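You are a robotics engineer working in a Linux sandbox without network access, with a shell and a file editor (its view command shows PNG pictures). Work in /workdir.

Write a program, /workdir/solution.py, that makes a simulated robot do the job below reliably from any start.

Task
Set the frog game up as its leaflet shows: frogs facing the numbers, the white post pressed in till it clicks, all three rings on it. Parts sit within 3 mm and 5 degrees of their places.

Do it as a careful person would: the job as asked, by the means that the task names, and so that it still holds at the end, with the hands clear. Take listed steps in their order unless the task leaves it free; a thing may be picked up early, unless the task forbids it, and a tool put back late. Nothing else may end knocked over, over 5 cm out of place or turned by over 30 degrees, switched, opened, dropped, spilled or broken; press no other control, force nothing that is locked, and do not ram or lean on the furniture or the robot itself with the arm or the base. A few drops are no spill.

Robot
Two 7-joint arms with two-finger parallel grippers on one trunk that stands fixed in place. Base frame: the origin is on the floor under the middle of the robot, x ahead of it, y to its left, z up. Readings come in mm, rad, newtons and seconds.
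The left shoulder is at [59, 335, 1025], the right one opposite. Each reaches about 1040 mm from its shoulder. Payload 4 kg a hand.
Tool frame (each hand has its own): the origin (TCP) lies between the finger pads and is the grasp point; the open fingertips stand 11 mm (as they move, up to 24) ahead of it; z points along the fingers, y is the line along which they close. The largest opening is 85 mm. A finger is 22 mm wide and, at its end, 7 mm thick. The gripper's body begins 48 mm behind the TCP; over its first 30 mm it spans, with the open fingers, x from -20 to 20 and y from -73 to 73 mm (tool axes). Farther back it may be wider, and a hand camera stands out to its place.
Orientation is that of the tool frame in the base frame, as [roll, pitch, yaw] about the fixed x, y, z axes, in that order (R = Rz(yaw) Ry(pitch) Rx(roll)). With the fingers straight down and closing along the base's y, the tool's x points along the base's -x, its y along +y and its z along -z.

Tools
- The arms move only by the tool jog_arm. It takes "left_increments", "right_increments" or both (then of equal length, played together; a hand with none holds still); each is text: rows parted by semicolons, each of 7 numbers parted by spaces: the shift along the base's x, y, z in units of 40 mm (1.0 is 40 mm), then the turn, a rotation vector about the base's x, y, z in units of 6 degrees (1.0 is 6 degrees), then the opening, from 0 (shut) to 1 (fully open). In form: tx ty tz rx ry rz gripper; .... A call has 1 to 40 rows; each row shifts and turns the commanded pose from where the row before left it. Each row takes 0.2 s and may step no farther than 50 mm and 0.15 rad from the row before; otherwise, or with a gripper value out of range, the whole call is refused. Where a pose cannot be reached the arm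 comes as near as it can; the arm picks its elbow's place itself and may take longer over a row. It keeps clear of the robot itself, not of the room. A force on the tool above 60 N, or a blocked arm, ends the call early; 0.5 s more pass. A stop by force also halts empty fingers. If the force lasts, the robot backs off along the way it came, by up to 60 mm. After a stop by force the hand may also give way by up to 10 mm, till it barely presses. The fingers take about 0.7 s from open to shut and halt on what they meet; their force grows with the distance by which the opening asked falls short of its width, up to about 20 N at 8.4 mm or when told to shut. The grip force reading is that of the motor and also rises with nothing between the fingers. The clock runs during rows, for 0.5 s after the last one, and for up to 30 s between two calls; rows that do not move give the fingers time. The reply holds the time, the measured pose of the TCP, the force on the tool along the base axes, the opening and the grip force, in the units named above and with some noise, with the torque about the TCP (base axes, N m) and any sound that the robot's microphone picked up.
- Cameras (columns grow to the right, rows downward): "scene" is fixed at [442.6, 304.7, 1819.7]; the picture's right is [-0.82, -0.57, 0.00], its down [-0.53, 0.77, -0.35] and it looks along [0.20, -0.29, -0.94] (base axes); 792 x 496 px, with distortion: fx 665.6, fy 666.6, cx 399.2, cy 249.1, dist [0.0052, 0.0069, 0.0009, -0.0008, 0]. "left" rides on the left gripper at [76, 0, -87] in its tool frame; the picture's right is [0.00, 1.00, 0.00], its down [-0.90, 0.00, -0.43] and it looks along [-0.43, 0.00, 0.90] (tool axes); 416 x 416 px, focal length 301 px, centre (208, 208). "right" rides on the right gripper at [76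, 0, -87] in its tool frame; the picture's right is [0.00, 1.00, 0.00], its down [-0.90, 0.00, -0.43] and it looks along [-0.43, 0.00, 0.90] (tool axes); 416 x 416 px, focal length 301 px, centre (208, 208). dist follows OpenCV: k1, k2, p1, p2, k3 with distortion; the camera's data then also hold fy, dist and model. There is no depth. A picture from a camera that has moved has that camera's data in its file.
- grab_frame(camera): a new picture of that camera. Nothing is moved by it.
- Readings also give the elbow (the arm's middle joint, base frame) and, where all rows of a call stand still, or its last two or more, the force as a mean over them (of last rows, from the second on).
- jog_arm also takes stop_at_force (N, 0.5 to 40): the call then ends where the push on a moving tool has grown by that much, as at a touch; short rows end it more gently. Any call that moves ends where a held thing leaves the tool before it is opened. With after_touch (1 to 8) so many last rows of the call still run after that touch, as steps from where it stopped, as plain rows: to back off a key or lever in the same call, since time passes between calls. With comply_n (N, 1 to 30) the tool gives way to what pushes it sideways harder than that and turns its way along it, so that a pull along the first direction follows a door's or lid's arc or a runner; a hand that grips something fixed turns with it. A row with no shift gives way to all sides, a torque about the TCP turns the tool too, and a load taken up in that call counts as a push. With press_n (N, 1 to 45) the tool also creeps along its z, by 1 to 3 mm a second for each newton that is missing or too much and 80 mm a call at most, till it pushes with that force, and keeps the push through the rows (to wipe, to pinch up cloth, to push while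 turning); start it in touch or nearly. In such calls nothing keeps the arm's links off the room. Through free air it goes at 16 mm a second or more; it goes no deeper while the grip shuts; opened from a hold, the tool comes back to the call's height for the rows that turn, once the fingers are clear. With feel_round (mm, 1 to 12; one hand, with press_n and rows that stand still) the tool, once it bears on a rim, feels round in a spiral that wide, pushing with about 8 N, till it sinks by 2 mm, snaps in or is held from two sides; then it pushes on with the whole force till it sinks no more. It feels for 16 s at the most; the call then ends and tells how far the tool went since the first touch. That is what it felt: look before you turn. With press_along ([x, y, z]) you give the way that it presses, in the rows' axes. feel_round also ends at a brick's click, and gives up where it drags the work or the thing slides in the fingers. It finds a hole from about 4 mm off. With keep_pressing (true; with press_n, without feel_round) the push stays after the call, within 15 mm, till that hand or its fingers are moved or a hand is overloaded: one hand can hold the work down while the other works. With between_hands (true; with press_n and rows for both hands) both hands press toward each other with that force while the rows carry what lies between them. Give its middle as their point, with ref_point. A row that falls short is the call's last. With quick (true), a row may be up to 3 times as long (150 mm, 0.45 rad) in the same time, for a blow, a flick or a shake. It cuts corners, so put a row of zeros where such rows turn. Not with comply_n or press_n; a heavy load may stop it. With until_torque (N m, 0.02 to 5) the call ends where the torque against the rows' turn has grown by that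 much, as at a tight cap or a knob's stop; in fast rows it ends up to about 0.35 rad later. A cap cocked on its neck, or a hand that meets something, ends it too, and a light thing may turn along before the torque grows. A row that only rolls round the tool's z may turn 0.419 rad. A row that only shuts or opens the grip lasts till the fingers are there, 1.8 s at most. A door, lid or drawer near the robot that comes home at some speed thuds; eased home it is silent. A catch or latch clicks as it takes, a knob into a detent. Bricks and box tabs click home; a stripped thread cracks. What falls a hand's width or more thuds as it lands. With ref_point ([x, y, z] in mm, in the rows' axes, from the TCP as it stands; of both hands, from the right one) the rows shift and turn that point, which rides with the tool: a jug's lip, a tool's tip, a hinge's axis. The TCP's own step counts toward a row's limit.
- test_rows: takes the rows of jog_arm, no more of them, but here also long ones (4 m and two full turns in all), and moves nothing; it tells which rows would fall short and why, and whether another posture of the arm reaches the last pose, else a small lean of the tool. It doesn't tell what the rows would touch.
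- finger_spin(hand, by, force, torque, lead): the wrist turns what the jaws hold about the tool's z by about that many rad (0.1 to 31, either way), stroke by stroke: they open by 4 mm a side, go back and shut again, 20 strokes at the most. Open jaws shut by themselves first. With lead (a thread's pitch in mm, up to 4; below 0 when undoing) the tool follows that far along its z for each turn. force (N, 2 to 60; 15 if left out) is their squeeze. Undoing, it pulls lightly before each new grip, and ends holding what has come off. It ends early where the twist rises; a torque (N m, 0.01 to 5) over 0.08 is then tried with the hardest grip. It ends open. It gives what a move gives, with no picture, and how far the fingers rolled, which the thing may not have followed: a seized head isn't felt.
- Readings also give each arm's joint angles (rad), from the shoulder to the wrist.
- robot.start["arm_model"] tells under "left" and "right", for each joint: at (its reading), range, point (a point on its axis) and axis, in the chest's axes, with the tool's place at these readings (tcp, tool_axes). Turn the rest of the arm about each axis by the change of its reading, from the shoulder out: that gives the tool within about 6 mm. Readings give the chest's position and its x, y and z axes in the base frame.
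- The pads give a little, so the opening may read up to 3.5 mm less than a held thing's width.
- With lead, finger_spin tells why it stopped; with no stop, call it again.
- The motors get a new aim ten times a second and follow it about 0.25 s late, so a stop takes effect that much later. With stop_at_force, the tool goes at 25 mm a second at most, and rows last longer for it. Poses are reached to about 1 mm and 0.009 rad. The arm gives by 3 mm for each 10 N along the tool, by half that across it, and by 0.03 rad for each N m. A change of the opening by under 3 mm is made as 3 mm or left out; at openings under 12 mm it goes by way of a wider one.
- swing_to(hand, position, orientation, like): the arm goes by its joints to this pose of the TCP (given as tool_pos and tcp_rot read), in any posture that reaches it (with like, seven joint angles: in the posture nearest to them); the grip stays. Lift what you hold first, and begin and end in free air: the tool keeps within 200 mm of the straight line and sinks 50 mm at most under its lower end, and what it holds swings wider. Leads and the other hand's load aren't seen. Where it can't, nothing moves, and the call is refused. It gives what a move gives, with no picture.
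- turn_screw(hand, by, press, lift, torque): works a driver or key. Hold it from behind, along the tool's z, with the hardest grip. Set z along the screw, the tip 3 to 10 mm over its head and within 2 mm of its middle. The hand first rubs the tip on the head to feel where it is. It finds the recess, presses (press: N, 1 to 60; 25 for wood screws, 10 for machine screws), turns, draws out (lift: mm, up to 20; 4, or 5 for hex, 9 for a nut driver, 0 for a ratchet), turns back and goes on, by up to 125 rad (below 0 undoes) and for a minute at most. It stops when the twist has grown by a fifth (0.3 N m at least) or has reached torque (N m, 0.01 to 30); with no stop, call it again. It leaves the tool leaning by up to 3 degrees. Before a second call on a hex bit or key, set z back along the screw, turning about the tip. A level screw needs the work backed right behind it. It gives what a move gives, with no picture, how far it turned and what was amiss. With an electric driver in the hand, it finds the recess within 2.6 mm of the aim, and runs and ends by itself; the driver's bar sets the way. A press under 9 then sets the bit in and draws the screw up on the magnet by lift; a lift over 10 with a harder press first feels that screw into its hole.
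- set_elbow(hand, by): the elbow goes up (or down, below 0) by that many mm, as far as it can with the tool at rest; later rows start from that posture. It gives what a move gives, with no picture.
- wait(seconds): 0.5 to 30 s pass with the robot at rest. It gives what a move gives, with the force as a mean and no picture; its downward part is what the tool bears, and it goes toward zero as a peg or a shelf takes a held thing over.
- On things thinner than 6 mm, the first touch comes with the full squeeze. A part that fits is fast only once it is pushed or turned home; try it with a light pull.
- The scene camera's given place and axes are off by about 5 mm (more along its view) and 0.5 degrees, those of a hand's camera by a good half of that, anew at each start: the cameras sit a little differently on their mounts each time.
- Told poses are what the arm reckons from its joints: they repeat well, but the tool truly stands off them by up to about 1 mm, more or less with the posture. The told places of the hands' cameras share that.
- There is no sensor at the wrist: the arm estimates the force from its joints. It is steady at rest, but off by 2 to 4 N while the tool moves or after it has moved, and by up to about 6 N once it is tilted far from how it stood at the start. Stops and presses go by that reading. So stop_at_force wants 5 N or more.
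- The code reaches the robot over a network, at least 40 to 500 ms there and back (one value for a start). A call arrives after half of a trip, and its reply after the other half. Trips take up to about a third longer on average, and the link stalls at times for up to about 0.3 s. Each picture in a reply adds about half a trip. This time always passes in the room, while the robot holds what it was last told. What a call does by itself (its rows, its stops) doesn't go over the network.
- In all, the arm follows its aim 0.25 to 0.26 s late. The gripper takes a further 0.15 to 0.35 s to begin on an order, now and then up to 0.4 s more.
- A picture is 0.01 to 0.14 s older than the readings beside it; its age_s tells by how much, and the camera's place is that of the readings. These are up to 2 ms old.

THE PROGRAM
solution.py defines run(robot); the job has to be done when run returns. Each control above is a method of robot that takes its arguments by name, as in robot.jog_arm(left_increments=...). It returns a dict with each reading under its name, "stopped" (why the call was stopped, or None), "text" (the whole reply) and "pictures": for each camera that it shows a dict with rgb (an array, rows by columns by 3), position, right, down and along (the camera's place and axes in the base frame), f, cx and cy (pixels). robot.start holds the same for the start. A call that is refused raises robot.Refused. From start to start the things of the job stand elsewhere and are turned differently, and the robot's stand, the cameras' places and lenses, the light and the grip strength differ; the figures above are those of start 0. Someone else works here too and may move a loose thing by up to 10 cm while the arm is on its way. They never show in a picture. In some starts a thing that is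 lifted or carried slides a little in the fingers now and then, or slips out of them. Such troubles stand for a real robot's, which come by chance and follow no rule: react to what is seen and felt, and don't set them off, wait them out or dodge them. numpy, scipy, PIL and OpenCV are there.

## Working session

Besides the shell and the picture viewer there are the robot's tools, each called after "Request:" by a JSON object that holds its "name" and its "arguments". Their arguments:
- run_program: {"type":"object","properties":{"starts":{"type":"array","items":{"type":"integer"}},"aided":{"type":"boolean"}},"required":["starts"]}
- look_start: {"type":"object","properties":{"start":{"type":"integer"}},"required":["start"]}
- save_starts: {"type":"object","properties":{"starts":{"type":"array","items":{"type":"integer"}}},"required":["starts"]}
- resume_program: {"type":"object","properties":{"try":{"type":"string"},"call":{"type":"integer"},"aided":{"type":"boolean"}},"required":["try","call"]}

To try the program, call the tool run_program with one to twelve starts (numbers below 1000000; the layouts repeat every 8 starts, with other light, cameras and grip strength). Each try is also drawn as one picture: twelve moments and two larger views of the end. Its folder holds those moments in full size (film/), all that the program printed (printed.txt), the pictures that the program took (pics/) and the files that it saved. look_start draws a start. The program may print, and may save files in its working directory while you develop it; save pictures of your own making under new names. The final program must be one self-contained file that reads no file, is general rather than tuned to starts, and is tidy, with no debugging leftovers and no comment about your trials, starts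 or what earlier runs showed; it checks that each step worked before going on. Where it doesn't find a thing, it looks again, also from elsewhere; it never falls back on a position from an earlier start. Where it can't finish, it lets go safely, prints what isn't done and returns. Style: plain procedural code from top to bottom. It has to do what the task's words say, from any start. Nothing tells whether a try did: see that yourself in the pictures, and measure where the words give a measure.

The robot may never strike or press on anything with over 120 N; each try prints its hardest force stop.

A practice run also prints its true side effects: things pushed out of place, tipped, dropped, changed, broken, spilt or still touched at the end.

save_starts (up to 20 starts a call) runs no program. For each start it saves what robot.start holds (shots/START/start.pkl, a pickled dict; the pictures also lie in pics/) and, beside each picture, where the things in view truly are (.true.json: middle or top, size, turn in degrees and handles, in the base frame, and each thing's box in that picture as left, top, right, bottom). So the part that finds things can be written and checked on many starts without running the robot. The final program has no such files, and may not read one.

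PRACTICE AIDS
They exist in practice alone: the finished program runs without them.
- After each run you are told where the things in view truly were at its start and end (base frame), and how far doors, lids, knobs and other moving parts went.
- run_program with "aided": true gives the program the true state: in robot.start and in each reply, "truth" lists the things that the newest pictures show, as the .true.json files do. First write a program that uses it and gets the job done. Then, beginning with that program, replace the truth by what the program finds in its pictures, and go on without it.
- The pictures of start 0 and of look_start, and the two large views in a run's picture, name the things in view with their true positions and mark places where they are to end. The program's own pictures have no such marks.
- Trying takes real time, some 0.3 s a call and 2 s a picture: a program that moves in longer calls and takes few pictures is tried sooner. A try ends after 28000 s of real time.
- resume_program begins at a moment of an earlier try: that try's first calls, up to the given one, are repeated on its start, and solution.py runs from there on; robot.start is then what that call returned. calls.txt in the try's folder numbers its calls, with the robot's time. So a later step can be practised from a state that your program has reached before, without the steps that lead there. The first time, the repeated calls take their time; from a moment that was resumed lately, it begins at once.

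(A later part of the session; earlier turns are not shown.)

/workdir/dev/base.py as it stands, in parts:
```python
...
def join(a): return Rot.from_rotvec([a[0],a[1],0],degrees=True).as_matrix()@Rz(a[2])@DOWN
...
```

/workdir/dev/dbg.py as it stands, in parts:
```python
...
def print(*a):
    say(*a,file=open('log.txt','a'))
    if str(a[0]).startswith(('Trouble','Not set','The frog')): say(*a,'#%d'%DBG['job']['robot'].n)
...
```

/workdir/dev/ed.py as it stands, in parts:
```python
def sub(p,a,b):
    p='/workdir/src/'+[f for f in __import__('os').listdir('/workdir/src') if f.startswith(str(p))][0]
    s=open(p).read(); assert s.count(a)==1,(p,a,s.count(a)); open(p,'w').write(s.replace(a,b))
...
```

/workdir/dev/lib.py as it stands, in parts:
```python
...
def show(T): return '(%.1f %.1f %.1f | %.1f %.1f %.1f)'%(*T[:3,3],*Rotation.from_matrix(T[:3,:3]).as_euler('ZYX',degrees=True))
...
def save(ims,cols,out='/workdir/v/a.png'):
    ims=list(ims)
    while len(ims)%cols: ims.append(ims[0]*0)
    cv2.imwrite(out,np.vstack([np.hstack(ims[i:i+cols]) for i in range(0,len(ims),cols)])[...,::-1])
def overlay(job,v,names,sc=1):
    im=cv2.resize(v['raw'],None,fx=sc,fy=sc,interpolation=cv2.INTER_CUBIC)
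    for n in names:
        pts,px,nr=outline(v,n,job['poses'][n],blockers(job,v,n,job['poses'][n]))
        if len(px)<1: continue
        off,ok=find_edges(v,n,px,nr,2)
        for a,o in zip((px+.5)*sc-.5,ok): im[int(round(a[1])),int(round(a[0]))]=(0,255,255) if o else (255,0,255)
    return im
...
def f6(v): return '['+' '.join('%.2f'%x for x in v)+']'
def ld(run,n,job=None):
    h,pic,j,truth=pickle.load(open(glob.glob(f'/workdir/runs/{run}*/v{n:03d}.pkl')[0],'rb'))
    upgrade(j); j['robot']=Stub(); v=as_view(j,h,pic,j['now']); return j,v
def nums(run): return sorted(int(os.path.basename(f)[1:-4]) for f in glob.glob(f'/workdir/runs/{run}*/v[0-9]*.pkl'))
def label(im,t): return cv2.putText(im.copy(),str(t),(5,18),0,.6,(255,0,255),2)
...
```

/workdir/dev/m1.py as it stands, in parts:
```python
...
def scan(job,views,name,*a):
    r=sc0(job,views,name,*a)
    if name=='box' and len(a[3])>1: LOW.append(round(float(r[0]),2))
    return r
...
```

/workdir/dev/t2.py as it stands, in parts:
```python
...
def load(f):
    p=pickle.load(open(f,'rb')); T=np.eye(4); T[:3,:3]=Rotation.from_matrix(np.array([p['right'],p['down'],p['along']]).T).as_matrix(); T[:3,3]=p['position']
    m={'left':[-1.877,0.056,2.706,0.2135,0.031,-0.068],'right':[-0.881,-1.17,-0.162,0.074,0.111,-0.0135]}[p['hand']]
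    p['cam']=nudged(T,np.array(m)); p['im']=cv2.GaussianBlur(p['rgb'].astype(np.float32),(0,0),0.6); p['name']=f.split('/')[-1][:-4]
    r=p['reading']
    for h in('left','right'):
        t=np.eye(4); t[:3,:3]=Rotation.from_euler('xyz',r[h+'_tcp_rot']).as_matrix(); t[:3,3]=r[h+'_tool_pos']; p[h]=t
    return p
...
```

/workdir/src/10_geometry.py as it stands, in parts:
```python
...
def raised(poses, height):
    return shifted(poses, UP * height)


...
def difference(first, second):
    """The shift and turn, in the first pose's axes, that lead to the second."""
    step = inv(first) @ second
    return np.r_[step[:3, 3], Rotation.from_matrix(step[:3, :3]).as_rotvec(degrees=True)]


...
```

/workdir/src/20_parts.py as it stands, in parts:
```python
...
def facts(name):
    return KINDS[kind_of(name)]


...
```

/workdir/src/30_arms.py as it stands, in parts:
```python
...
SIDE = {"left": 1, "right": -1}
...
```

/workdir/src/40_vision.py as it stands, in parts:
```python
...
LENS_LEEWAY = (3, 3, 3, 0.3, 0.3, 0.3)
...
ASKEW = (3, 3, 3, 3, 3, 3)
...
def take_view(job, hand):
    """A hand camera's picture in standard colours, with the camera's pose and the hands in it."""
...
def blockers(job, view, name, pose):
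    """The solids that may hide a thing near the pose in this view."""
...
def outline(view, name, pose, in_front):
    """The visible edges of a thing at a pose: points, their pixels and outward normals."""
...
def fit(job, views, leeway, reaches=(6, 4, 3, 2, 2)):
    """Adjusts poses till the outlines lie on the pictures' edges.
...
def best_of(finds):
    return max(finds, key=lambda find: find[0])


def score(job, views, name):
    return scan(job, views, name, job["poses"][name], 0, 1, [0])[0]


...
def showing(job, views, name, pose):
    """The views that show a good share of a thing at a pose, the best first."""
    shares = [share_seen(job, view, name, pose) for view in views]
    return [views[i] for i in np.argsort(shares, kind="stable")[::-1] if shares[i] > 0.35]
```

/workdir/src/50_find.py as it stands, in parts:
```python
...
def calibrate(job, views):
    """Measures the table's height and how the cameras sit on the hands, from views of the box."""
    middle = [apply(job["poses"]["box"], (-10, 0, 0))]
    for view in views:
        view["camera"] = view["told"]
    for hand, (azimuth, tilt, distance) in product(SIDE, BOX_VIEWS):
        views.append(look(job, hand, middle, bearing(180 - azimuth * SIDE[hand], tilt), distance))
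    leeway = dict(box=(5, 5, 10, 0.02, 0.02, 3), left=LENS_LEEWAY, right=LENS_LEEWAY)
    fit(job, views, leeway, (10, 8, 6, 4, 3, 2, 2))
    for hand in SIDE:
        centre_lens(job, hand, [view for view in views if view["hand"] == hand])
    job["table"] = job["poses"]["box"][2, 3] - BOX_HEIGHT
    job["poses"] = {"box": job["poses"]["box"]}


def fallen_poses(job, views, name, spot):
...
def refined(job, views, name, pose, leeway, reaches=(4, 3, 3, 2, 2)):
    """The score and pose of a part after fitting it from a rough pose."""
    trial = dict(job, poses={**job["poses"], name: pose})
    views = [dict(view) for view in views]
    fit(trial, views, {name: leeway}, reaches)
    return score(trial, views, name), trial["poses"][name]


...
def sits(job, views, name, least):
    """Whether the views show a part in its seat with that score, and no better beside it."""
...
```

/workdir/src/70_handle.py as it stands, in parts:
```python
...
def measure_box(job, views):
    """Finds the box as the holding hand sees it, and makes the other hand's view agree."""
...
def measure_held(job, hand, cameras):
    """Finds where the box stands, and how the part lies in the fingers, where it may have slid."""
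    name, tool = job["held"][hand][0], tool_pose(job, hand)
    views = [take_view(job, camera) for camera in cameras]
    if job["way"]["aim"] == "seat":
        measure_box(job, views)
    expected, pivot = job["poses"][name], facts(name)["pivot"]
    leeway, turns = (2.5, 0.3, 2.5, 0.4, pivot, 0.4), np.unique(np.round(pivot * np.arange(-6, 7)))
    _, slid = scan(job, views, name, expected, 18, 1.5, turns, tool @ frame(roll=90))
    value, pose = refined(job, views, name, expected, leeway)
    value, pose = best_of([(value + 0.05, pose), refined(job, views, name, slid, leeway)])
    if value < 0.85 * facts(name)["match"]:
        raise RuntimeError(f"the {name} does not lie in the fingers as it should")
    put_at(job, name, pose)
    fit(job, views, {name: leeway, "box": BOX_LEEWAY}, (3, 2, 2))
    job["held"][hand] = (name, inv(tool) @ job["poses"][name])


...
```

```bash
cd /workdir; cat dev/lib.py; ls runs/033_start56/*.pkl | head -30; head -12 runs/033_start56/log.txt | cut -c1-600; head -5 runs/028_start56/log.txt | cut -c1-400; grep -h "left\[" runs/0{21,23,28,33}*/log.txt | cut -c1-200
```

```text
import os
os.environ["OMP_NUM_THREADS"]=os.environ["OPENBLAS_NUM_THREADS"]="1"
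import glob,json,pickle,time,sys,os
exec(''.join(open(f).read() for f in sorted(glob.glob('/workdir/src/*.py'))))
TR={'frog game box':'box','red back board':'red board','blue side board':'blue board','brass bridge':'bridge','big brass frog':'big frog','small brass frog':'small frog','paddle spinner':'spinner','throwing ring':'ring','white ring post':'post'}
def truth_poses(things):
    P={};n={}
    for t in things:
        k=TR.get(t['name'])
        if not k: continue
        n[k]=n.get(k,0)+1; name=names_of(k)[n[k]-1]
        z={'box':t['foot_top_z'][0]+64,'spinner':t['centre'][2]}.get(k,t['foot_top_z'][0])
        T=frame((*t['centre'][:2],z),t['yaw']+90)
        if 'frog' in k: T=T@frame((2.0 if 'big' in k else 1.3,0,0))
        if k=='box': T=T@frame((1,0,0))
        P[name]=T
    if 'red board' in P: P['holder']=P['red board']@frame((-52,0,-5))
    return P
def layout(s):
    th={}
    for f in sorted(glob.glob(f'/workdir/shots/{s}/pics/*.true.json')):
        for t in json.load(open(f))['things']: th[(t['name'],*t['centre'])]=t
    return truth_poses(th.values())
def fake(s):
    st=pickle.load(open(f'/workdir/shots/{s}/start.pkl','rb'))
    return dict(now=st,shoulder={h:np.array([59,335*SIDE[h],1025.]) for h in SIDE},table=740,poses=layout(s),seated={},held={},opening={'left':85,'right':85},lenses={h:np.eye(4) for h in SIDE},gains={},**{'last seen':{},'first seen':{}})
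def hd(T): return np.degrees(np.arctan2(T[1,0],T[0,0]))
def show(T): return '(%.1f %.1f %.1f | %.1f %.1f %.1f)'%(*T[:3,3],*Rotation.from_matrix(T[:3,:3]).as_euler('ZYX',degrees=True))
class Stub:
    def __init__(s): s.next=None
    def grab_frame(s,camera): return {'pictures':{camera:s.next}}
def blank():
    return dict(robot=Stub(),shoulder={h:np.array([59,335*SIDE[h],1025.]) for h in SIDE},table=740,poses={},seated={},held={},opening={'left':85,'right':85},lenses={h:np.eye(4) for h in SIDE},gains={},**{'last seen':{},'first seen':{}})
def as_view(job,h,pic,now):
    job['robot'].next=pic; job['now']=now; v=take_view(job,h); v['raw']=pic['rgb']; return v
def load9(s):
    job=blank(); D=pickle.load(open(f'/workdir/runs/009_start{s}/views.pkl','rb'))
    th={}
    for d in D:
        T=d[3]; T=T['things'] if isinstance(T,dict) else T
        for t in T: th[(t['name'],*t['centre'])]=t
    return job,[as_view(job,*d[:3]) for d in D],truth_poses(th.values())
def classes(v):
    out=np.zeros(v['rgb'].shape,np.float32)
    for c,col in dict(green=(0,150,0),red=(255,0,0),blue=(0,80,255),white=(255,255,255),brass=(255,200,0)).items(): out+=colour_map(v,c)[...,None]*col
    return np.clip(out,0,255).astype(np.uint8)
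def save(ims,cols,out='/workdir/v/a.png'):
    ims=list(ims)
    while len(ims)%cols: ims.append(ims[0]*0)
    cv2.imwrite(out,np.vstack([np.hstack(ims[i:i+cols]) for i in range(0,len(ims),cols)])[...,::-1])
def overlay(job,v,names,sc=1):
    im=cv2.resize(v['raw'],None,fx=sc,fy=sc,interpolation=cv2.INTER_CUBIC)
    for n in names:
        pts,px,nr=outline(v,n,job['poses'][n],blockers(job,v,n,job['poses'][n]))
        if len(px)<1: continue
        off,ok=find_edges(v,n,px,nr,2)
        for a,o in zip((px+.5)*sc-.5,ok): im[int(round(a[1])),int(round(a[0]))]=(0,255,255) if o else (255,0,255)
    return im
def old_view(job,f,h=None):
    d=pickle.load(open(f,'rb')); return as_view(job,h or d['hand'],d,d['reading'])
def f6(v): return '['+' '.join('%.2f'%x for x in v)+']'
def ld(run,n,job=None):
    h,pic,j,truth=pickle.load(open(glob.glob(f'/workdir/runs/{run}*/v{n:03d}.pkl')[0],'rb'))
    upgrade(j); j['robot']=Stub(); v=as_view(j,h,pic,j['now']); return j,v
def nums(run): return sorted(int(os.path.basename(f)[1:-4]) for f in glob.glob(f'/workdir/runs/{run}*/v[0-9]*.pkl'))
def label(im,t): return cv2.putText(im.copy(),str(t),(5,18),0,.6,(255,0,255),2)
def upgrade(j):
    if 'way' in j and 'seats' in j['way']: j['way']['aim']='seat' if j['way'].pop('seats') else 'table'
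    if j.get('calibrated') and not j.get('first seen'): j['first seen']=dict(j['poses'])
    j.setdefault('first seen',{}); j.setdefault('examined',{})
    return j
runs/033_start56/v003.pkl
runs/033_start56/v005.pkl
runs/033_start56/v009.pkl
runs/033_start56/v011.pkl
runs/033_start56/v014.pkl
runs/033_start56/v016.pkl
runs/033_start56/v019.pkl
runs/033_start56/v022.pkl
runs/033_start56/v024.pkl
runs/033_start56/v027.pkl
runs/033_start56/v029.pkl
runs/033_start56/v033.pkl
runs/033_start56/v035.pkl
runs/033_start56/v037.pkl
runs/033_start56/v039.pkl
runs/033_start56/v043.pkl
runs/033_start56/v045.pkl
runs/033_start56/v048.pkl
runs/033_start56/v051.pkl
runs/033_start56/v056.pkl
runs/033_start56/v058.pkl
runs/033_start56/v060.pkl
runs/033_start56/v062.pkl
runs/033_start56/v064.pkl
runs/033_start56/v067.pkl
runs/033_start56/v069.pkl
runs/033_start56/v074.pkl
runs/033_start56/v077.pkl
runs/033_start56/v080.pkl
runs/033_start56/v088.pkl
  #18 odd posture left [  92.   67.   60.   87.   16.   32. -103.] [547.  65. -62.] 221
  #28 odd posture right [-36.  91. -91.  69.  39.  54.  41.] [607.  67.  36.] 281
    #31 swing [('hand', 'right')] [-0.8, -0.7, -0.9] 85.2 
  #33 fit box 0.52 [3.45 5.78 -2.58 -0.01 -0.01 0.96]; left[0.83 0.25 2.83 -0.09 -0.46 -0.52]; right[-3.82 2.38 1.51 0.19 0.17 -0.40]
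  #38 odd posture left [  61.   68.   41.  107. -152.  -43.   36.] [ 456.   72. -111.] 202
  #39 identify spinner [500. 450. 752.] -> no 0.10
    #41 swing [('hand', 'left')] [-1.0, 0.0, 0.2] 85.2 
  #48 identify spinner [549. 127. 752.] -> (554.3 141.7 752.9 | 160.9 0.0 -0.0) tilt 0 score 0.37 
survey #48 box 743 -3 801 6; red board 720 -276 743 4; blue board 1 616 -264 743 4; blue board 2 668 -260 743 5; holder 668 -280 737 4; post 636 -363 744 4; ring 1 587 54 738 -1; ring 2 658 262 737 -0; ring 3 685 360 737 -0; bridge 1 676 -431 737 35; big frog 756 274 737 32; bridge 2 541 -159 738 154; small frog 1 745 355 737 26; small frog 2 744 160 737 -10; spinner 554 142 753 161 MISSING []
  #51 forget box (742.8 -3.3 801.4 | 6.3 -0.1 0.1)
Trouble: the box is not where it was.
survey #67 red board 718 -282 743 4; blue board 1 612 -270 743 4; blue board 2 664 -266 743 4; holder 668 -280 737 4; post 632 -370 744 2; ring 1 590 56 737 -3; ring 2 659 260 737 2; ring 3 686 358 737 -2; bridge 1 672 -436 738 35; big frog 757 272 738 32; bridge 2 538 -163 738 154; small frog 1 746 352 738 26; small frog 2 747 161 737 -9; spinner 555 142 753 160; box 751 -47 801 7 MISSING []
  #18 odd posture left [  92.   68.   61.   87.   14.   31. -102.] [547.  65. -62.] 225
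  #28 odd posture right [-36.  91. -92.  69.  40.  54.  40.] [607.  67.  36.] 284
    #31 swing [('hand', 'right')] [-1.2, -1.9, -0.7] 85.2 
  #33 fit box 0.79 [-0.30 0.27 0.08 -0.01 0.01 0.11]; left[1.08 1.67 -0.31 -0.15 -0.31 -0.03]; right[-2.46 0.79 -0.77 0.27 0.14 -0.15]
survey #33 box 740 -9 804 5; red board 719 -281 745 4; holder 667 -285 740 4; blue board 1 665 -265 745 4; blue board 2 613 -268 745 4; spinner 553 141 755 160; post 633 -368 747 4; ring 1 588 54 740 -3; ring 2 658 258 740 -1; ring 3 686 356 740 -0; big frog 756 269 740 31; small frog 1 745 159 740 -10; bridge 1 673 -435 740 35; bridge 2 539 -161 740 154; small frog 2 746 350 740 25 MISSING []
  #36 fit box 0.79 [0.98 0.89 -1.59 0.00 0.02 0.02]; left[1.15 -2.28 4.15 -0.00 -0.06 -0.05]; right[-0.17 1.78 1.59 -0.19 0.11 -0.14]
  #34 fit box 0.76 [0.29 -0.83 1.02 0.01 -0.02 -0.10]; left[0.47 0.26 -3.76 0.10 0.09 0.33]; right[0.44 -2.19 1.00 0.01 -0.05 -0.03]
  #34 fit box 0.78 [-0.70 0.11 0.75 0.02 -0.01 0.13]; left[0.18 -0.12 -0.32 -0.11 0.05 -0.35]; right[1.16 1.68 -1.44 0.13 -0.18 0.09]
  #36 fit box 0.78 [-0.56 -1.23 -0.34 -0.00 -0.01 -0.12]; left[-1.50 -0.44 -0.40 -0.18 0.05 0.26]; right[1.77 -0.93 1.42 0.13 0.01 -0.01]
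  #36 fit box 0.79 [2.77 1.59 -1.81 0.02 -0.05 0.09]; left[-1.33 1.99 5.71 0.39 0.15 -0.07]; right[-3.64 -0.74 2.94 -0.22 -0.08 -0.03]
  #34 fit box 0.80 [2.25 -1.12 -0.24 -0.01 -0.02 0.12]; left[2.44 -0.58 3.20 -0.10 0.38 -0.34]; right[-1.36 1.06 1.54 0.13 -0.32 -0.01]
  #35 fit box 0.76 [0.43 1.11 0.92 0.00 -0.02 0.02]; left[-1.58 -1.09 -1.60 0.06 0.17 -0.06]; right[-1.44 -0.04 -0.56 0.10 -0.00 0.02]
  #34 fit box 0.78 [-1.45 1.32 3.01 -0.01 -0.01 -0.06]; left[-2.90 -1.38 -2.20 -0.12 -0.08 0.17]; right[-2.85 0.22 -9.51 0.42 0.05 -0.04]
  #35 fit box 0.78 [-0.94 -1.57 -0.81 -0.00 -0.01 -0.06]; left[-0.40 0.10 3.85 0.26 0.18 -0.15]; right[3.15 0.77 -1.02 0.03 0.22 0.04]
  #35 fit box 0.76 [-2.11 1.97 -1.50 0.01 -0.03 -0.01]; left[-4.82 2.21 3.63 0.25 0.01 0.17]; right[0.95 2.83 0.94 -0.21 0.06 -0.17]
  #34 fit box 0.78 [2.58 -0.51 -0.34 -0.00 -0.00 0.09]; left[1.16 0.21 -4.05 -0.13 -0.51 0.39]; right[-2.95 -3.99 3.70 0.18 -0.07 -0.23]
  #36 fit box 0.75 [3.09 -1.24 -1.11 0.01 -0.01 -0.11]; left[4.68 -1.03 2.43 0.09 0.14 -0.17]; right[0.19 0.39 4.33 -0.04 -0.11 0.31]
  #35 fit box 0.79 [1.10 -1.29 -1.46 0.01 -0.00 0.01]; left[1.50 -0.04 3.11 0.21 -0.15 -0.10]; right[2.10 -1.16 2.94 0.05 0.02 0.06]
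  #34 fit box 0.79 [1.66 1.76 -0.64 -0.02 -0.01 0.09]; left[-1.99 -0.87 2.07 -0.15 -0.05 -0.16]; right[-2.35 2.28 1.66 0.26 -0.13 -0.02]
  #34 fit box 0.76 [2.73 1.04 0.15 0.00 0.00 0.05]; left[2.90 -0.99 -0.89 -0.18 0.24 -0.08]; right[-2.56 0.76 4.58 0.01 -0.38 0.10]
  #34 fit box 0.78 [0.13 1.02 -0.02 0.02 0.00 0.06]; left[-1.32 0.72 1.39 0.09 -0.21 -0.09]; right[-2.24 -0.36 -2.02 0.06 -0.05 0.05]
  #35 fit box 0.74 [0.75 -0.44 0.60 -0.01 -0.02 0.10]; left[-0.08 -1.33 0.64 -0.32 0.21 -0.07]; right[-0.09 0.55 -0.81 0.29 -0.14 -0.20]
  #34 fit box 0.80 [2.94 1.06 -1.30 -0.00 0.01 -0.18]; left[1.01 -4.73 10.64 -0.07 -0.05 -0.19]; right[-2.26 4.69 -3.27 0.07 -0.01 0.26]
  #33 fit box 0.78 [-2.94 0.63 0.80 0.01 0.02 0.05]; left[0.69 0.98 -7.08 -0.04 0.08 -0.40]; right[4.14 3.65 3.15 -0.06 -0.06 0.24]
  #35 fit box 0.76 [-0.01 1.67 1.63 -0.03 -0.00 0.44]; left[0.35 0.05 -6.63 0.06 0.10 -0.52]; right[-2.09 0.14 0.43 0.16 0.24 -0.41]
  #36 fit box 0.79 [-0.43 0.36 -0.60 -0.00 0.00 0.04]; left[2.52 1.08 -1.06 0.14 -0.39 0.11]; right[-1.80 2.90 1.22 0.21 0.23 -0.22]
  #35 fit box 0.76 [2.56 1.14 -0.78 0.02 -0.00 0.06]; left[0.81 -3.06 0.67 0.16 -0.18 0.12]; right[-1.85 0.30 3.42 -0.11 0.11 -0.24]
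  #35 fit box 0.78 [1.85 1.00 -2.52 0.00 -0.00 0.22]; left[-0.06 1.99 5.89 -0.06 -0.07 -0.19]; right[-3.15 0.54 4.92 0.05 -0.14 -0.19]
  #33 fit box 0.78 [-0.40 1.22 1.23 -0.01 -0.02 -0.02]; left[-2.75 -0.79 2.51 -0.14 0.21 0.14]; right[-1.65 0.91 -4.88 0.18 -0.20 -0.13]
  #34 fit box 0.78 [-2.19 -1.77 1.54 0.00 0.01 -0.08]; left[2.00 2.35 -4.10 0.03 -0.30 0.16]; right[1.86 0.48 -2.70 0.04 0.05 0.06]
  #33 fit box 0.79 [0.76 1.06 -0.15 -0.01 0.00 0.35]; left[-2.27 1.48 3.94 0.02 -0.09 -0.14]; right[-1.73 -1.88 -1.89 0.19 -0.03 -0.50]
  #34 fit box 0.80 [0.05 -1.98 -0.50 0.00 -0.02 -0.04]; left[1.31 0.85 3.64 0.05 -0.08 -0.12]; right[1.39 -1.34 -1.15 0.06 -0.03 0.18]
  #35 fit box 0.75 [0.55 -0.15 1.74 0.01 -0.01 0.10]; left[0.37 1.11 -1.94 0.14 -0.21 -0.05]; right[-2.17 -2.82 -4.32 0.17 0.10 -0.08]
  #33 fit box 0.79 [-0.30 0.27 0.08 -0.01 0.01 0.11]; left[1.08 1.67 -0.31 -0.15 -0.31 -0.03]; right[-2.46 0.79 -0.77 0.27 0.14 -0.15]
  #35 fit box 0.77 [-1.09 0.49 1.44 -0.01 -0.02 -0.07]; left[-1.31 0.36 -3.50 -0.23 0.02 0.17]; right[-0.95 0.43 -1.75 0.08 0.02 -0.02]
  #34 fit box 0.76 [-3.18 -0.96 -0.11 0.03 0.01 -0.14]; left[0.69 -0.03 7.77 -0.26 -0.06 0.12]; right[2.86 2.92 -7.81 -0.22 -0.11 -0.00]
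  #34 fit box 0.77 [-0.81 4.11 2.48 0.01 0.01 -0.01]; left[-1.49 -4.69 -8.55 0.16 -0.08 0.04]; right[-1.61 0.73 -1.60 -0.29 -0.10 -0.07]
  #33 fit box 0.76 [0.66 -0.97 -0.01 -0.02 -0.00 0.05]; left[1.11 0.14 2.93 -0.19 0.34 0.02]; right[-0.36 0.81 -1.00 0.01 -0.04 -0.30]
  #35 fit box 0.77 [0.31 -0.39 1.26 0.01 -0.00 0.01]; left[-0.22 -2.71 -1.02 -0.27 0.06 0.08]; right[0.17 -1.37 -1.28 -0.15 -0.15 -0.15]
  #34 fit box 0.78 [2.01 -1.47 -0.48 -0.00 0.00 -0.01]; left[1.82 1.47 1.41 -0.04 0.07 0.04]; right[-1.90 -1.48 3.38 0.13 -0.19 0.04]
  #34 fit box 0.76 [-1.70 -0.77 0.92 0.02 -0.01 -0.13]; left[1.54 -1.17 2.71 -0.03 0.14 -0.03]; right[2.93 3.98 -4.76 -0.13 -0.13 0.07]
  #33 fit box 0.79 [1.56 0.79 -0.66 -0.02 -0.00 0.15]; left[0.04 -0.54 2.16 -0.01 -0.10 -0.25]; right[-2.48 -0.74 0.22 0.21 0.08 -0.03]
  #33 fit box 0.52 [3.45 5.78 -2.58 -0.01 -0.01 0.96]; left[0.83 0.25 2.83 -0.09 -0.46 -0.52]; right[-3.82 2.38 1.51 0.19 0.17 -0.40]
  #35 fit box 0.77 [-1.25 0.48 1.18 -0.01 -0.02 -0.07]; left[-1.44 0.49 -3.21 -0.23 0.01 0.19]; right[-0.88 0.54 -1.60 0.08 0.01 -0.01]
  #33 fit box 0.76 [0.80 -0.96 0.03 -0.02 -0.01 0.05]; left[1.16 0.18 2.99 -0.19 0.34 0.04]; right[-0.49 0.84 -0.91 0.02 -0.04 -0.29]
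```

```bash
cd /workdir; cat > dev/c1.py <<'E'
exec(open('/workdir/dev/lib.py').read())
run=sys.argv[1]
ns=nums(run)[:13]
j13,_=ld(run,ns[12])
ims=[]
for n in ns[:12]:
    j,v=ld(run,n)
    v['camera']=v['told']@j13['lenses'][v['hand']]
    jj=dict(j13,poses={'box':j13['poses']['box']})
    s=score(jj,[v],'box'); cnt=len(outline(v,'box',jj['poses']['box'],blockers(jj,v,'box',jj['poses']['box']))[0])
    b=scan(jj,[v],'box',jj['poses']['box'],50,2,range(-6,7,2))
    print(n,v['hand'],'%.2f'%s,cnt,'best %.2f'%b[0],show(b[1]))
    ims.append(label(overlay(jj,v,['box']),n))
save(ims,4)
E
python dev/c1.py 033_start56
```

```text
3 left 0.11 5 best 0.22 (726.8 -1.3 801.4 | 12.3 -0.1 0.1)
5 left 0.68 181 best 0.75 (742.8 -5.3 801.4 | 6.3 -0.1 0.1)
9 left 0.60 518 best 0.80 (742.8 -7.3 801.4 | 6.3 -0.1 0.1)
11 right 0.24 10 best 0.28 (726.8 -15.3 801.4 | 0.3 -0.1 0.1)
14 right 0.29 199 best 0.75 (740.8 -7.3 801.4 | 4.3 -0.1 0.1)
16 right 0.32 524 best 0.77 (738.8 -7.3 801.4 | 6.3 -0.1 0.1)
19 left 0.49 518 best 0.80 (742.8 -7.3 801.4 | 6.3 -0.1 0.1)
22 left 0.08 475 best 0.70 (750.8 -51.3 801.4 | 6.3 -0.1 0.1)
24 left 0.08 482 best 0.71 (752.8 -47.3 801.4 | 6.3 -0.1 0.1)
27 right 0.28 512 best 0.78 (748.8 -47.3 801.4 | 6.3 -0.1 0.1)
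29 right 0.25 490 best 0.72 (748.8 -47.3 801.4 | 6.3 -0.1 0.1)
33 right 0.23 478 best 0.66 (748.8 -49.3 801.4 | 6.3 -0.1 0.1)
```

View /workdir/v/a.png

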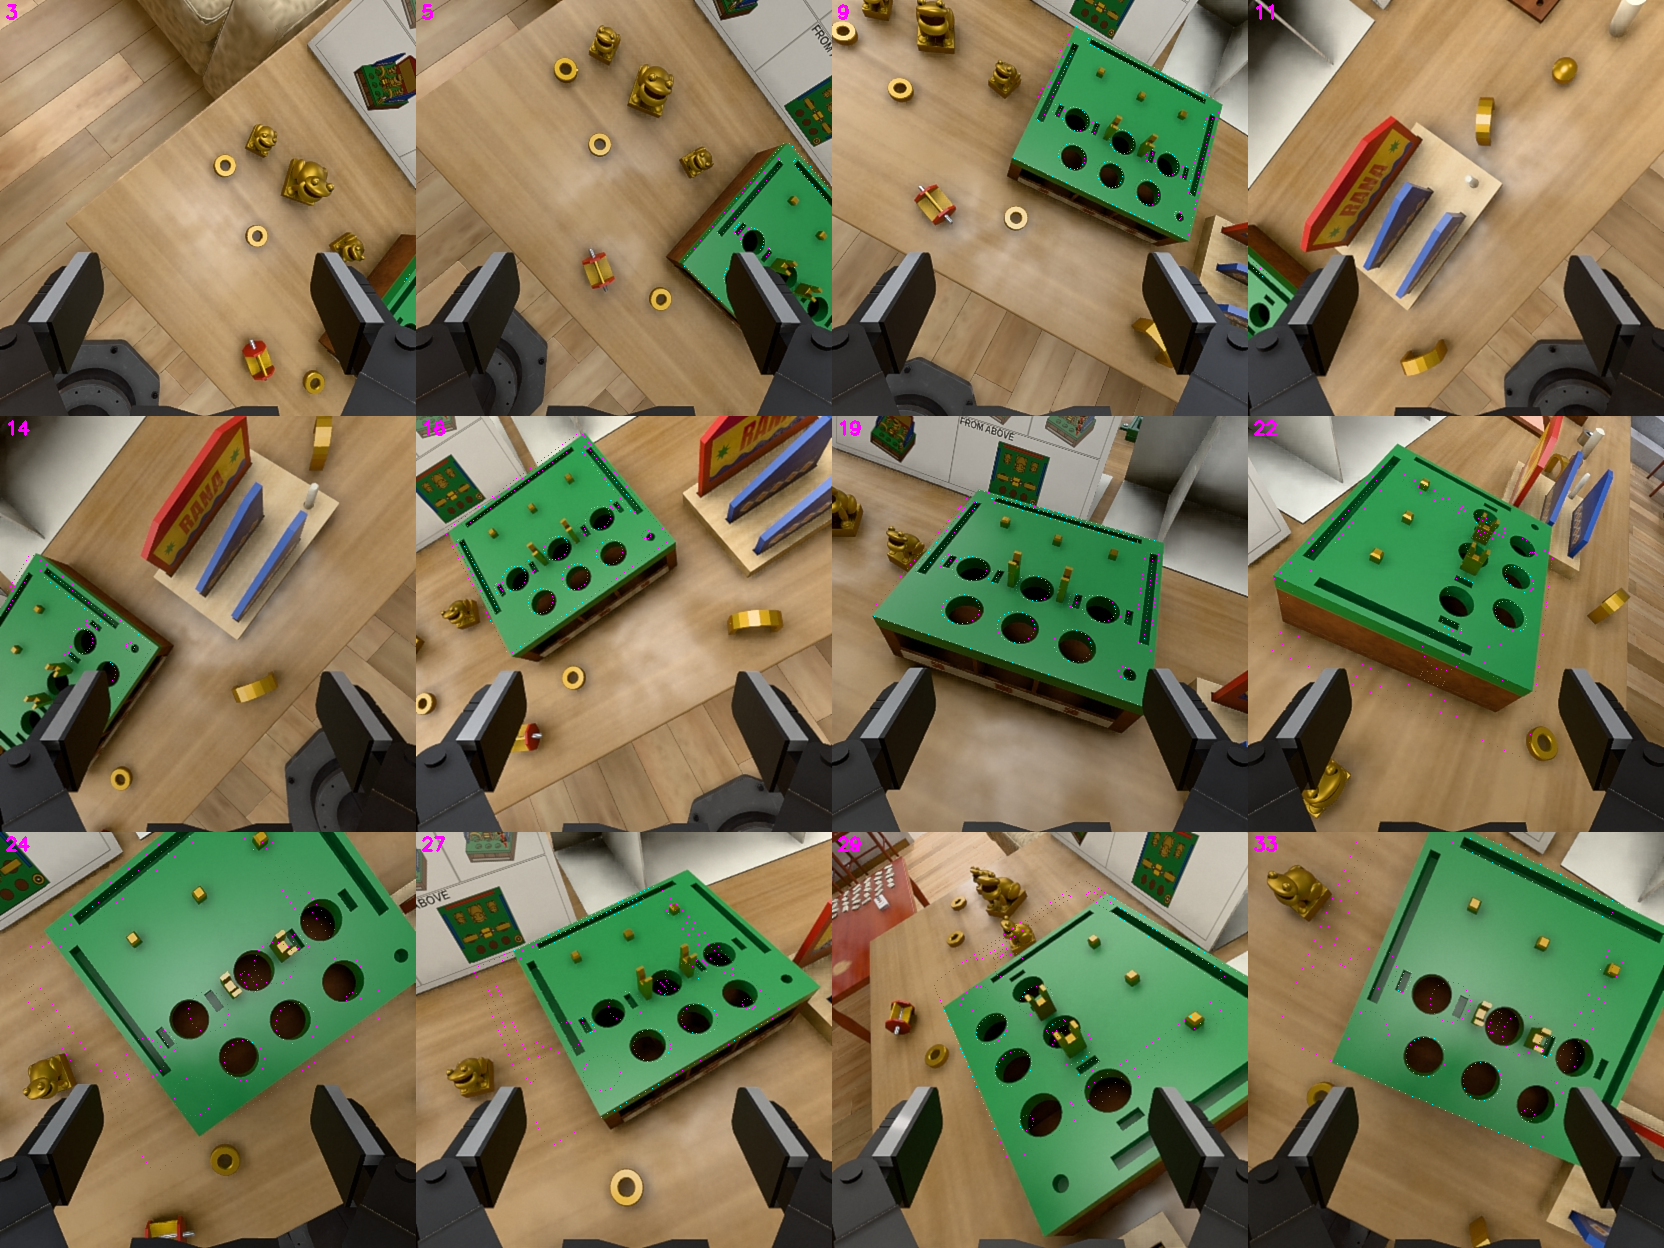

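```bash
cd /workdir; ls runs/028_start60 | grep -v pkl; grep -n "survey\|Trouble\|forget" runs/028_start60/log.txt | cut -c1-250 | head -30; cat runs/028_start60/printed.txt | head; cat > dev/c2.py <<'E'
exec(open('/workdir/dev/lib.py').read())
for run in sys.argv[1:]:
    ns=nums(run)[:12]
    V=[]
    for n in ns:
        j,v=ld(run,n); V.append(v)
    for v in V: v['camera']=v['told']
    leeway = dict(box=(5, 5, 10, 0.02, 0.02, 3), left=LENS_LEEWAY, right=LENS_LEEWAY)
    fit(j, V, leeway, (10, 8, 6, 4, 3, 2, 2))
    S=showing(j,V,'box',j['poses']['box'])
    print(run,len(S),' '.join('%.2f'%score(j,[v],'box') for v in S),flush=True)
E
python dev/c2.py 033_start56 033_start57 033_start60 033_start23 $(cd runs; ls -d 028_*; ls -d 023_*)
```

```text
calls.txt
film
film.png
log.txt
pics
printed.txt
solution.py
5:survey #33 box 738 -9 804 1; red board 747 -277 745 -15; holder 697 -263 740 -15; blue board 1 702 -244 745 -15; spinner 602 208 755 9; blue board 2 652 -230 745 -15; post 637 -330 747 -6; ring 1 525 81 740 -0; ring 2 617 272 740 -1; ring 3 621 346
12:Trouble: the box is not where it was.
13:  #67 forget box (695.5 -22.3 804.2 | -13.8 0.0 0.0)
14:  #67 forget blue board 1 (702.1 -243.7 745.2 | -15.3 -0.0 0.0)
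15:  #67 forget red board (746.9 -276.9 745.2 | -15.4 -0.0 0.0)
16:  #67 forget post (636.7 -329.5 747.2 | -5.9 0.0 0.0)
17:  #67 forget blue board 2 (652.0 -229.8 745.2 | -15.3 -0.0 0.0)
18:survey #67 holder 697 -263 740 -15; spinner 602 208 755 9; ring 1 525 81 740 3; ring 2 617 272 740 -1; ring 3 621 346 740 0; big frog 721 248 740 -13; bridge 1 559 -219 741 19; small frog 1 711 173 740 -5; bridge 2 537 -329 740 159; small frog 2 5
19:Trouble: the left hand did not get through (None).
24:  #79 forget small frog 2 (772.0 135.1 740.1 | -0.2 -0.2 -0.2)
51:survey #208 holder 697 -263 740 -15; spinner 602 208 755 8; ring 1 525 81 740 4; ring 2 617 272 740 -1; ring 3 621 346 740 1; big frog 722 248 740 -13; bridge 1 559 -219 741 19; small frog 1 711 173 741 -4; bridge 2 537 -329 741 159; box 728 -98 8
155:Trouble: no grip brings a red board to its seat.
180:survey #476 holder 697 -263 740 -15; ring 1 525 81 740 8; ring 2 617 272 740 -1; ring 3 621 346 740 14; box 728 -98 804 -6; red board 753 -312 743 -6; blue board 1 703 -286 745 -7; blue board 2 651 -282 745 -7; post 827 -24 809 83 MISSING []
181:Trouble: no grip brings a red board to its seat.
183:survey #494 holder 697 -263 740 -15; ring 1 525 81 740 6; ring 2 617 272 740 -4; ring 3 621 345 740 10; box 728 -98 804 -6; red board 753 -312 744 -6; blue board 1 703 -286 745 -6; blue board 2 651 -282 745 -7; post 823 -23 809 83 MISSING []
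184:Trouble: no grip brings a red board to its seat.
185:survey #510 holder 697 -263 740 -15; ring 1 525 81 740 2; ring 2 617 272 740 -8; ring 3 621 346 740 7; box 728 -98 804 -6; red board 753 -312 744 -6; blue board 1 702 -286 745 -7; blue board 2 651 -282 745 -7; post 824 -24 809 84 MISSING []
186:Trouble: no grip brings a red board to its seat.
188:survey #527 holder 697 -263 740 -15; ring 1 524 81 740 3; ring 2 617 272 740 -6; ring 3 621 346 740 5; box 728 -98 804 -6; red board 752 -311 744 -6; blue board 1 702 -286 745 -6; blue board 2 651 -281 745 -7; post 824 -24 809 83 MISSING []
189:Trouble: no grip brings a red board to its seat.
190:survey #543 holder 697 -263 740 -15; ring 1 525 81 740 4; ring 2 617 272 740 -6; ring 3 621 346 740 8; box 728 -98 804 -6; red board 752 -312 744 -6; blue board 1 703 -286 745 -6; blue board 2 651 -282 745 -7; post 824 -28 809 84 MISSING []
191:Trouble: no grip brings a red board to its seat.
Trouble: the box is not where it was. #57
Trouble: the left hand did not get through (None). #72
Trouble: no grip brings a red board to its seat. #365
Trouble: no grip brings a red board to its seat. #476
Trouble: no grip brings a red board to its seat. #494
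Trouble: no grip brings a red board to its seat. #510
Trouble: no grip brings a red board to its seat. #527
Trouble: no grip brings a red board to its seat. #543
Not set up: red board, blue board, blue board, post, ring, ring, ring, the post's click #546
033_start56 10 0.34 0.82 0.81 0.79 0.35 0.26 0.26 0.27 0.74 0.74
033_start57 10 0.76 0.78 0.82 0.79 0.79 0.77 0.77 0.74 0.76 0.75
033_start60 10 0.76 0.80 0.74 0.80 0.77 0.79 0.75 0.74 0.75 0.70
033_start23 10 0.81 0.79 0.79 0.79 0.79 0.80 0.75 0.84 0.73 0.76
028_start52 10 0.79 0.79 0.77 0.78 0.79 0.80 0.73 0.79 0.74 0.73
028_start53 10 0.80 0.82 0.79 0.79 0.79 0.74 0.78 0.80 0.80 0.71
028_start54 10 0.79 0.81 0.83 0.79 0.79 0.82 0.83 0.74 0.79 0.76
028_start55 10 0.78 0.75 0.75 0.77 0.77 0.76 0.74 0.74 0.72 0.68
028_start56 10 0.81 0.82 0.83 0.79 0.73 0.79 0.80 0.81 0.78 0.77
028_start57 10 0.76 0.77 0.79 0.79 0.79 0.77 0.77 0.72 0.75 0.75
028_start58 10 0.75 0.78 0.71 0.81 0.78 0.73 0.75 0.80 0.71 0.80
028_start59 10 0.84 0.77 0.79 0.73 0.81 0.77 0.75 0.76 0.70 0.76
028_start60 10 0.77 0.80 0.74 0.79 0.76 0.78 0.76 0.73 0.76 0.70
028_start61 10 0.80 0.81 0.73 0.79 0.72 0.72 0.81 0.78 0.80 0.68
028_start62 10 0.78 0.81 0.80 0.79 0.79 0.74 0.80 0.74 0.78 0.72
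028_start63 10 0.78 0.80 0.74 0.77 0.76 0.78 0.77 0.75 0.72 0.70
023_start40 10 0.82 0.80 0.80 0.82 0.79 0.80 0.74 0.79 0.76 0.78
023_start41 10 0.82 0.84 0.81 0.80 0.80 0.79 0.80 0.73 0.78 0.75
023_start42 10 0.77 0.78 0.74 0.78 0.76 0.79 0.72 0.79 0.73 0.70
023_start43 10 0.81 0.80 0.79 0.80 0.76 0.72 0.79 0.77 0.73 0.78
023_start44 10 0.75 0.74 0.72 0.75 0.77 0.71 0.78 0.73 0.70 0.70
023_start45 10 0.83 0.80 0.86 0.78 0.80 0.79 0.79 0.77 0.76 0.78
023_start46 10 0.76 0.80 0.80 0.76 0.75 0.80 0.79 0.76 0.77 0.77
023_start47 10 0.76 0.79 0.75 0.79 0.77 0.78 0.75 0.75 0.70 0.71
023_start48 10 0.81 0.81 0.81 0.82 0.79 0.80 0.74 0.78 0.74 0.75
023_start49 10 0.73 0.75 0.80 0.77 0.75 0.78 0.78 0.72 0.73 0.74
023_start50 10 0.80 0.77 0.80 0.78 0.79 0.81 0.78 0.75 0.73 0.75
023_start51 10 0.82 0.80 0.80 0.76 0.79 0.73 0.79 0.78 0.76 0.72
```

```bash
cd /workdir; cat > dev/c3.py <<'E'
exec(open('/workdir/dev/lib.py').read())
run,name=sys.argv[1:3]
ns=[int(a) for a in sys.argv[3:]]
V=[]
for n in ns:
    j,v=ld(run,n); V.append(v)
seat=j['poses'][name]
for views in [V]+[[v] for v in V]:
    in_seat,_=best_of(scan(j,views,name,raised(seat,h),1.5,.75,[0]) for h in (-1,0,1))
    _,pose=best_of(scan(j,views,name,raised(seat,h),9,1.5,(-6,0,6)) for h in (0,5,10))
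    value,pose=refined(j,views,name,pose,ASKEW)
    b=scan(j,views,'box',j['poses']['box'],5,.5,[0])
    print([v['hand'] for v in views],'in seat %.2f beside %.2f'%(in_seat,value),f6(difference(seat,pose)),'box %.2f best %.2f'%(score(j,views,'box'),b[0]),f6(difference(j['poses']['box'],b[1])))
save([overlay(j,v,[name,'box'],2) for v in V],2)
E
grep -n "26[5-8]" runs/033_start57/calls.txt | head; python dev/c3.py 033_start57 "red board" 267 268; python dev/c3.py 033_start56 "blue board 2" 369 370; grep -h "NOT SITTING" runs/02[138]*/log.txt
```

```text
265:265 748.4 s jog_arm
266:266 751.4 s jog_arm
267:267 751.8 s grab_frame
268:268 752.2 s grab_frame
['left', 'right'] in seat 0.68 beside 0.80 [1.43 1.41 2.49 -0.22 -0.57 0.06] box 0.67 best 0.72 [0.78 1.38 -0.01 -0.00 -0.00 -0.00]
['left'] in seat 0.87 beside 0.86 [0.05 0.28 0.42 0.19 -0.33 0.04] box 0.82 best 0.83 [0.10 0.49 -0.00 -0.00 -0.00 -0.00]
['right'] in seat 0.69 beside 0.75 [2.28 1.65 1.71 0.00 0.16 0.24] box 0.47 best 0.77 [2.45 2.07 -0.01 -0.00 -0.00 -0.00]
['right', 'left'] in seat 0.39 beside 0.67 [2.65 -2.30 3.65 -0.21 0.23 0.08] box 0.32 best 0.49 [1.97 -4.62 0.02 0.00 -0.00 -0.00]
['right'] in seat 0.25 beside 0.86 [3.54 1.59 0.90 -0.11 0.22 0.13] box 0.08 best 0.42 [4.32 2.92 0.03 0.00 -0.00 -0.00]
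['left'] in seat 0.65 beside 0.58 [-5.27 -3.19 3.12 -0.18 0.57 5.44] box 0.33 best 0.54 [1.97 -4.62 0.02 0.00 -0.00 -0.00]
  NOT SITTING bridge 1 0.37 #233
```

```bash
cd /workdir; cat dev/ed.py; cat > /tmp/e.py <<'E'
exec(open('/workdir/dev/ed.py').read())
sub(50,'''    fit(job, views, leeway, (10, 8, 6, 4, 3, 2, 2))
    for hand in SIDE:
''','''    fit(job, views, leeway, (10, 8, 6, 4, 3, 2, 2))
    shown = showing(job, views, "box", job["poses"]["box"])
    if not shown or min(score(job, [view], "box") for view in shown) < facts("box")["match"]:
        job["lenses"] = dict.fromkeys(SIDE, np.eye(4))
        raise RuntimeError("the pictures don't agree on where the box is")
    for hand in SIDE:
''')
sub(70,'''    views = [take_view(job, camera) for camera in cameras]
    if not sits(''','''    views = [take_view(job, camera) for camera in cameras]
    measure_box(job, views)
    if not sits(''')
E
python /tmp/e.py
cat > dev/c4.py <<'E'
exec(open('/workdir/dev/lib.py').read())
import copy
def margins(j,views,name):
    seat=j['poses'][name]
    in_seat,_=best_of(scan(j,views,name,raised(seat,h),1.5,.75,[0]) for h in (-1,0,1))
    _,pose=best_of(scan(j,views,name,raised(seat,h),9,1.5,(-6,0,6)) for h in (0,5,10))
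    value,pose=refined(j,views,name,pose,ASKEW)
    least=.8*facts(name)['match']; d=norm(difference(seat,pose)[:3])
    ok=max(value,in_seat)>least if d<=3 else in_seat>max(least,value-.1)
    return ok,in_seat,value,d
for run in sys.argv[1:]:
    ns=nums(run); prev=None; out=[]
    st={n:pickle.load(open(f'/workdir/runs/{run}/v{n:03d}.pkl','rb'))[2] for n in ns}
    for a,n in zip(ns,ns[1:]):
        if st[a]['held'] and not st[n]['held'] and st[n]['way']['name'] in st[n]['seated']:
            name=st[n]['way']['name']; V=[]
            for m in [n]+[n+1]*(n+1 in st):
                j,v=ld(run,m); V.append(v)
            m0=margins(j,V,name)
            try: measure_box(j,V); m1=margins(j,V,name)
            except RuntimeError: m1=(False,0,0,99)
            print(run,n,name,*['%d %.2f %.2f %.1f'%m for m in (m0,m1)],sep=' | ',flush=True)
E
(python dev/c4.py 033_start56 033_start57 $(cd runs; ls -d 028_start5[2-5] 028_start5[7-9]) > /tmp/c4a.txt &  python dev/c4.py 033_start60 033_start23 $(cd runs; ls -d 028_start6[1-3] 023_start4[0-3]) > /tmp/c4b.txt; wait); cat /tmp/c4?.txt | awk -F'|' '{split($4,a," ");split($5,b," "); n++; s0+=a[2]; s1+=b[2]; d0+=(a[4]>3); d1+=(b[4]>3); if(a[1]==0||b[1]==0||b[4]>2.6) print} END{print n,s0/n,s1/n,d0,d1}'
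```

```text
def sub(p,a,b):
    p='/workdir/src/'+[f for f in __import__('os').listdir('/workdir/src') if f.startswith(str(p))][0]
    s=open(p).read(); assert s.count(a)==1,(p,a,s.count(a)); open(p,'w').write(s.replace(a,b))
def redef(p,name,new):
    """replaces the def `name` by the text"""
    import re
    p='/workdir/src/'+[f for f in __import__('os').listdir('/workdir/src') if f.startswith(str(p))][0]
    s=open(p).read(); i=s.index('def %s('%name); m=re.compile(r'\n\n\n(?=\S)|\n*\Z').search(s,i)
    open(p,'w').write((s[:i]+new.strip('\n')+s[m.start():]) if new else s[:i]+s[m.end():])
033_start56 | 369 | blue board 2 | 0 0.39 0.67 5.1 | 0 0.48 0.76 3.7
033_start56 | 445 | post | 1 0.71 0.75 8.7 | 1 0.77 0.76 3.6
033_start56 | 503 | ring 2 | 1 0.83 0.81 1.0 | 1 0.85 0.78 3.3
033_start57 | 267 | red board | 0 0.68 0.80 3.2 | 1 0.81 0.81 0.5
033_start57 | 365 | post | 1 0.73 0.73 3.0 | 1 0.72 0.71 3.0
028_start52 | 342 | ring 1 | 1 0.90 0.84 2.4 | 1 0.90 0.84 3.4
028_start53 | 364 | ring 3 | 1 0.87 0.77 5.1 | 1 0.88 0.77 4.4
028_start54 | 392 | ring 2 | 1 0.79 0.78 5.0 | 1 0.81 0.78 4.8
028_start55 | 387 | ring 2 | 1 0.84 0.78 1.6 | 1 0.82 0.75 7.6
028_start57 | 232 | bridge 1 | 0 0.47 0.57 3.3 | 1 0.58 0.57 1.1
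028_start57 | 438 | ring 1 | 1 0.60 0.64 11.3 | 1 0.73 0.63 8.6
028_start59 | 306 | post | 1 0.71 0.71 6.6 | 1 0.70 0.71 2.7
033_start60 | 386 | ring 1 | 1 0.78 0.65 2.2 | 1 0.77 0.65 5.9
023_start41 | 368 | ring 2 | 1 0.84 0.75 3.4 | 1 0.87 0.74 2.9
023_start42 | 340 | post | 1 0.79 0.77 1.3 | 1 0.78 0.77 2.9
023_start43 | 391 | ring 3 | 1 0.86 0.84 1.2 | 1 0.86 0.80 4.1
028_start61 | 338 | ring 2 | 1 0.78 0.74 2.9 | 1 0.84 0.81 4.6
028_start62 | 347 | ring 3 | 1 0.88 0.81 4.5 | 1 0.89 0.83 5.2
028_start62 | 395 | ring 1 | 1 0.83 0.76 5.5 | 1 0.78 0.77 5.4
028_start63 | 336 | post | 1 0.71 0.70 0.7 | 1 0.72 0.72 2.9
234 0.725983 0.739402 28 13
```

```bash
cd /workdir; ls runs/028_start60/v0[3-8]*.pkl | xargs -n1 basename | tr '\n' ' '; sed -n 1,22p runs/028_start60/log.txt | cut -c1-420; sed -n 44,60p runs/028_start60/calls.txt; python - <<'E'
exec(open('/workdir/dev/lib.py').read())
for n in (48,56,57):
    try:
        j,v=ld('028_start60',n); print(n,j['held'].keys(),j['first seen'].get('box',np.eye(4))[:3,3],j.keys())
    except Exception as e: print(n,e)
E
```

```text
v033.pkl v036.pkl v041.pkl v043.pkl v046.pkl v048.pkl v056.pkl v057.pkl v063.pkl v065.pkl v067.pkl v081.pkl v085.pkl v087.pkl v089.pkl   #18 odd posture left [  92.   66.   58.   88.   19.   32. -106.] [544.  65. -62.] 215
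  #28 odd posture right [-30.  89. -84.  55.  24.  63.  72.] [650.  77.  52.] 216
    #31 swing [('hand', 'right')] [1.1, -0.9, 0.0] 85.1 
  #33 fit box 0.76 [0.66 -0.97 -0.01 -0.02 -0.00 0.05]; left[1.11 0.14 2.93 -0.19 0.34 0.02]; right[-0.36 0.81 -1.00 0.01 -0.04 -0.30]
survey #33 box 738 -9 804 1; red board 747 -277 745 -15; holder 697 -263 740 -15; blue board 1 702 -244 745 -15; spinner 602 208 755 9; blue board 2 652 -230 745 -15; post 637 -330 747 -6; ring 1 525 81 740 -0; ring 2 617 272 740 -1; ring 3 621 346 740 0; big frog 721 248 740 -13; bridge 1 560 -219 740 19; small frog 1 711 172 740 -4; bridge 2 538 -329 740 159; small frog 2 777 375 740 -12 MISSING []
  #36 fit box 0.81 [-0.04 -0.23 -0.01 -0.01 0.02 0.02]
  #41 fit box 0.84 [-0.50 -1.07 0.07 0.01 0.02 -0.74]
  #43 fit box 0.83 [0.26 0.62 0.15 -0.00 0.02 0.45]
  #46 fit box 0.82 [0.55 -0.33 -0.03 0.01 0.03 -0.29]
== small frog 2 left cost 0.1 w30 lean 25>25  t 215.8 call 46
  #48 fit small frog 2 0.72 [0.50 -0.52 0.00 0.00 -0.01 -0.08]
Trouble: the box is not where it was.
  #67 forget box (695.5 -22.3 804.2 | -13.8 0.0 0.0)
  #67 forget blue board 1 (702.1 -243.7 745.2 | -15.3 -0.0 0.0)
  #67 forget red board (746.9 -276.9 745.2 | -15.4 -0.0 0.0)
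  #67 forget post (636.7 -329.5 747.2 | -5.9 0.0 0.0)
  #67 forget blue board 2 (652.0 -229.8 745.2 | -15.3 -0.0 0.0)
survey #67 holder 697 -263 740 -15; spinner 602 208 755 9; ring 1 525 81 740 3; ring 2 617 272 740 -1; ring 3 621 346 740 0; big frog 721 248 740 -13; bridge 1 559 -219 741 19; small frog 1 711 173 740 -5; bridge 2 537 -329 740 159; small frog 2 519 401 982 -0; box 728 -98 804 -6 MISSING ['red board', 'blue board 1', 'blue board 2', 'post']
Trouble: the left hand did not get through (None).
    #76 jog_a [('stop_', 8)] [-0.5, -0.6, 0.4] 30.4 stopped in row 19 (left hand): the force on the tool changed by as much as was asked; the commanded pose now lies on the row's line, as far along as the tool got
    #76 off seat [-31.87 294.37 -63.95 -0.18 -0.19 6.11] [-0.5, -0.6, 0.4]
    #77 jog_a [('press', 7)] [-2.8, 0.1, 5.1] 30.4 
44 211.7 s jog_arm
45 215.8 s jog_arm
46 216.2 s grab_frame
47 223.4 s jog_arm
48 223.8 s grab_frame
49 225.4 s jog_arm
50 228.7 s jog_arm
51 230.3 s jog_arm
52 232.8 s jog_arm
53 234.9 s jog_arm
54 241.2 s jog_arm
55 248.5 s jog_arm
56 248.9 s grab_frame
57 249.5 s grab_frame
58 252.9 s jog_arm
59 254.8 s jog_arm
60 257.9 s jog_arm
48 dict_keys([]) [695.52221564 -22.34530742 804.28751514] dict_keys(['now', 'table', 'shoulder', 'opening', 'lenses', 'gains', 'poses', 'seated', 'held', 'last seen', 'calibrated', 'clicked', 'dragged', 'first seen', 'examined', 'robot'])
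56 dict_keys(['left']) [695.52221564 -22.34530742 804.1697459 ] dict_keys(['now', 'table', 'shoulder', 'opening', 'lenses', 'gains', 'poses', 'seated', 'held', 'last seen', 'calibrated', 'clicked', 'dragged', 'way', 'first seen', 'examined', 'robot'])
57 dict_keys(['left']) [695.52221564 -22.34530742 804.1697459 ] dict_keys(['now', 'table', 'shoulder', 'opening', 'lenses', 'gains', 'poses', 'seated', 'held', 'last seen', 'calibrated', 'clicked', 'dragged', 'way', 'first seen', 'examined', 'robot'])
```

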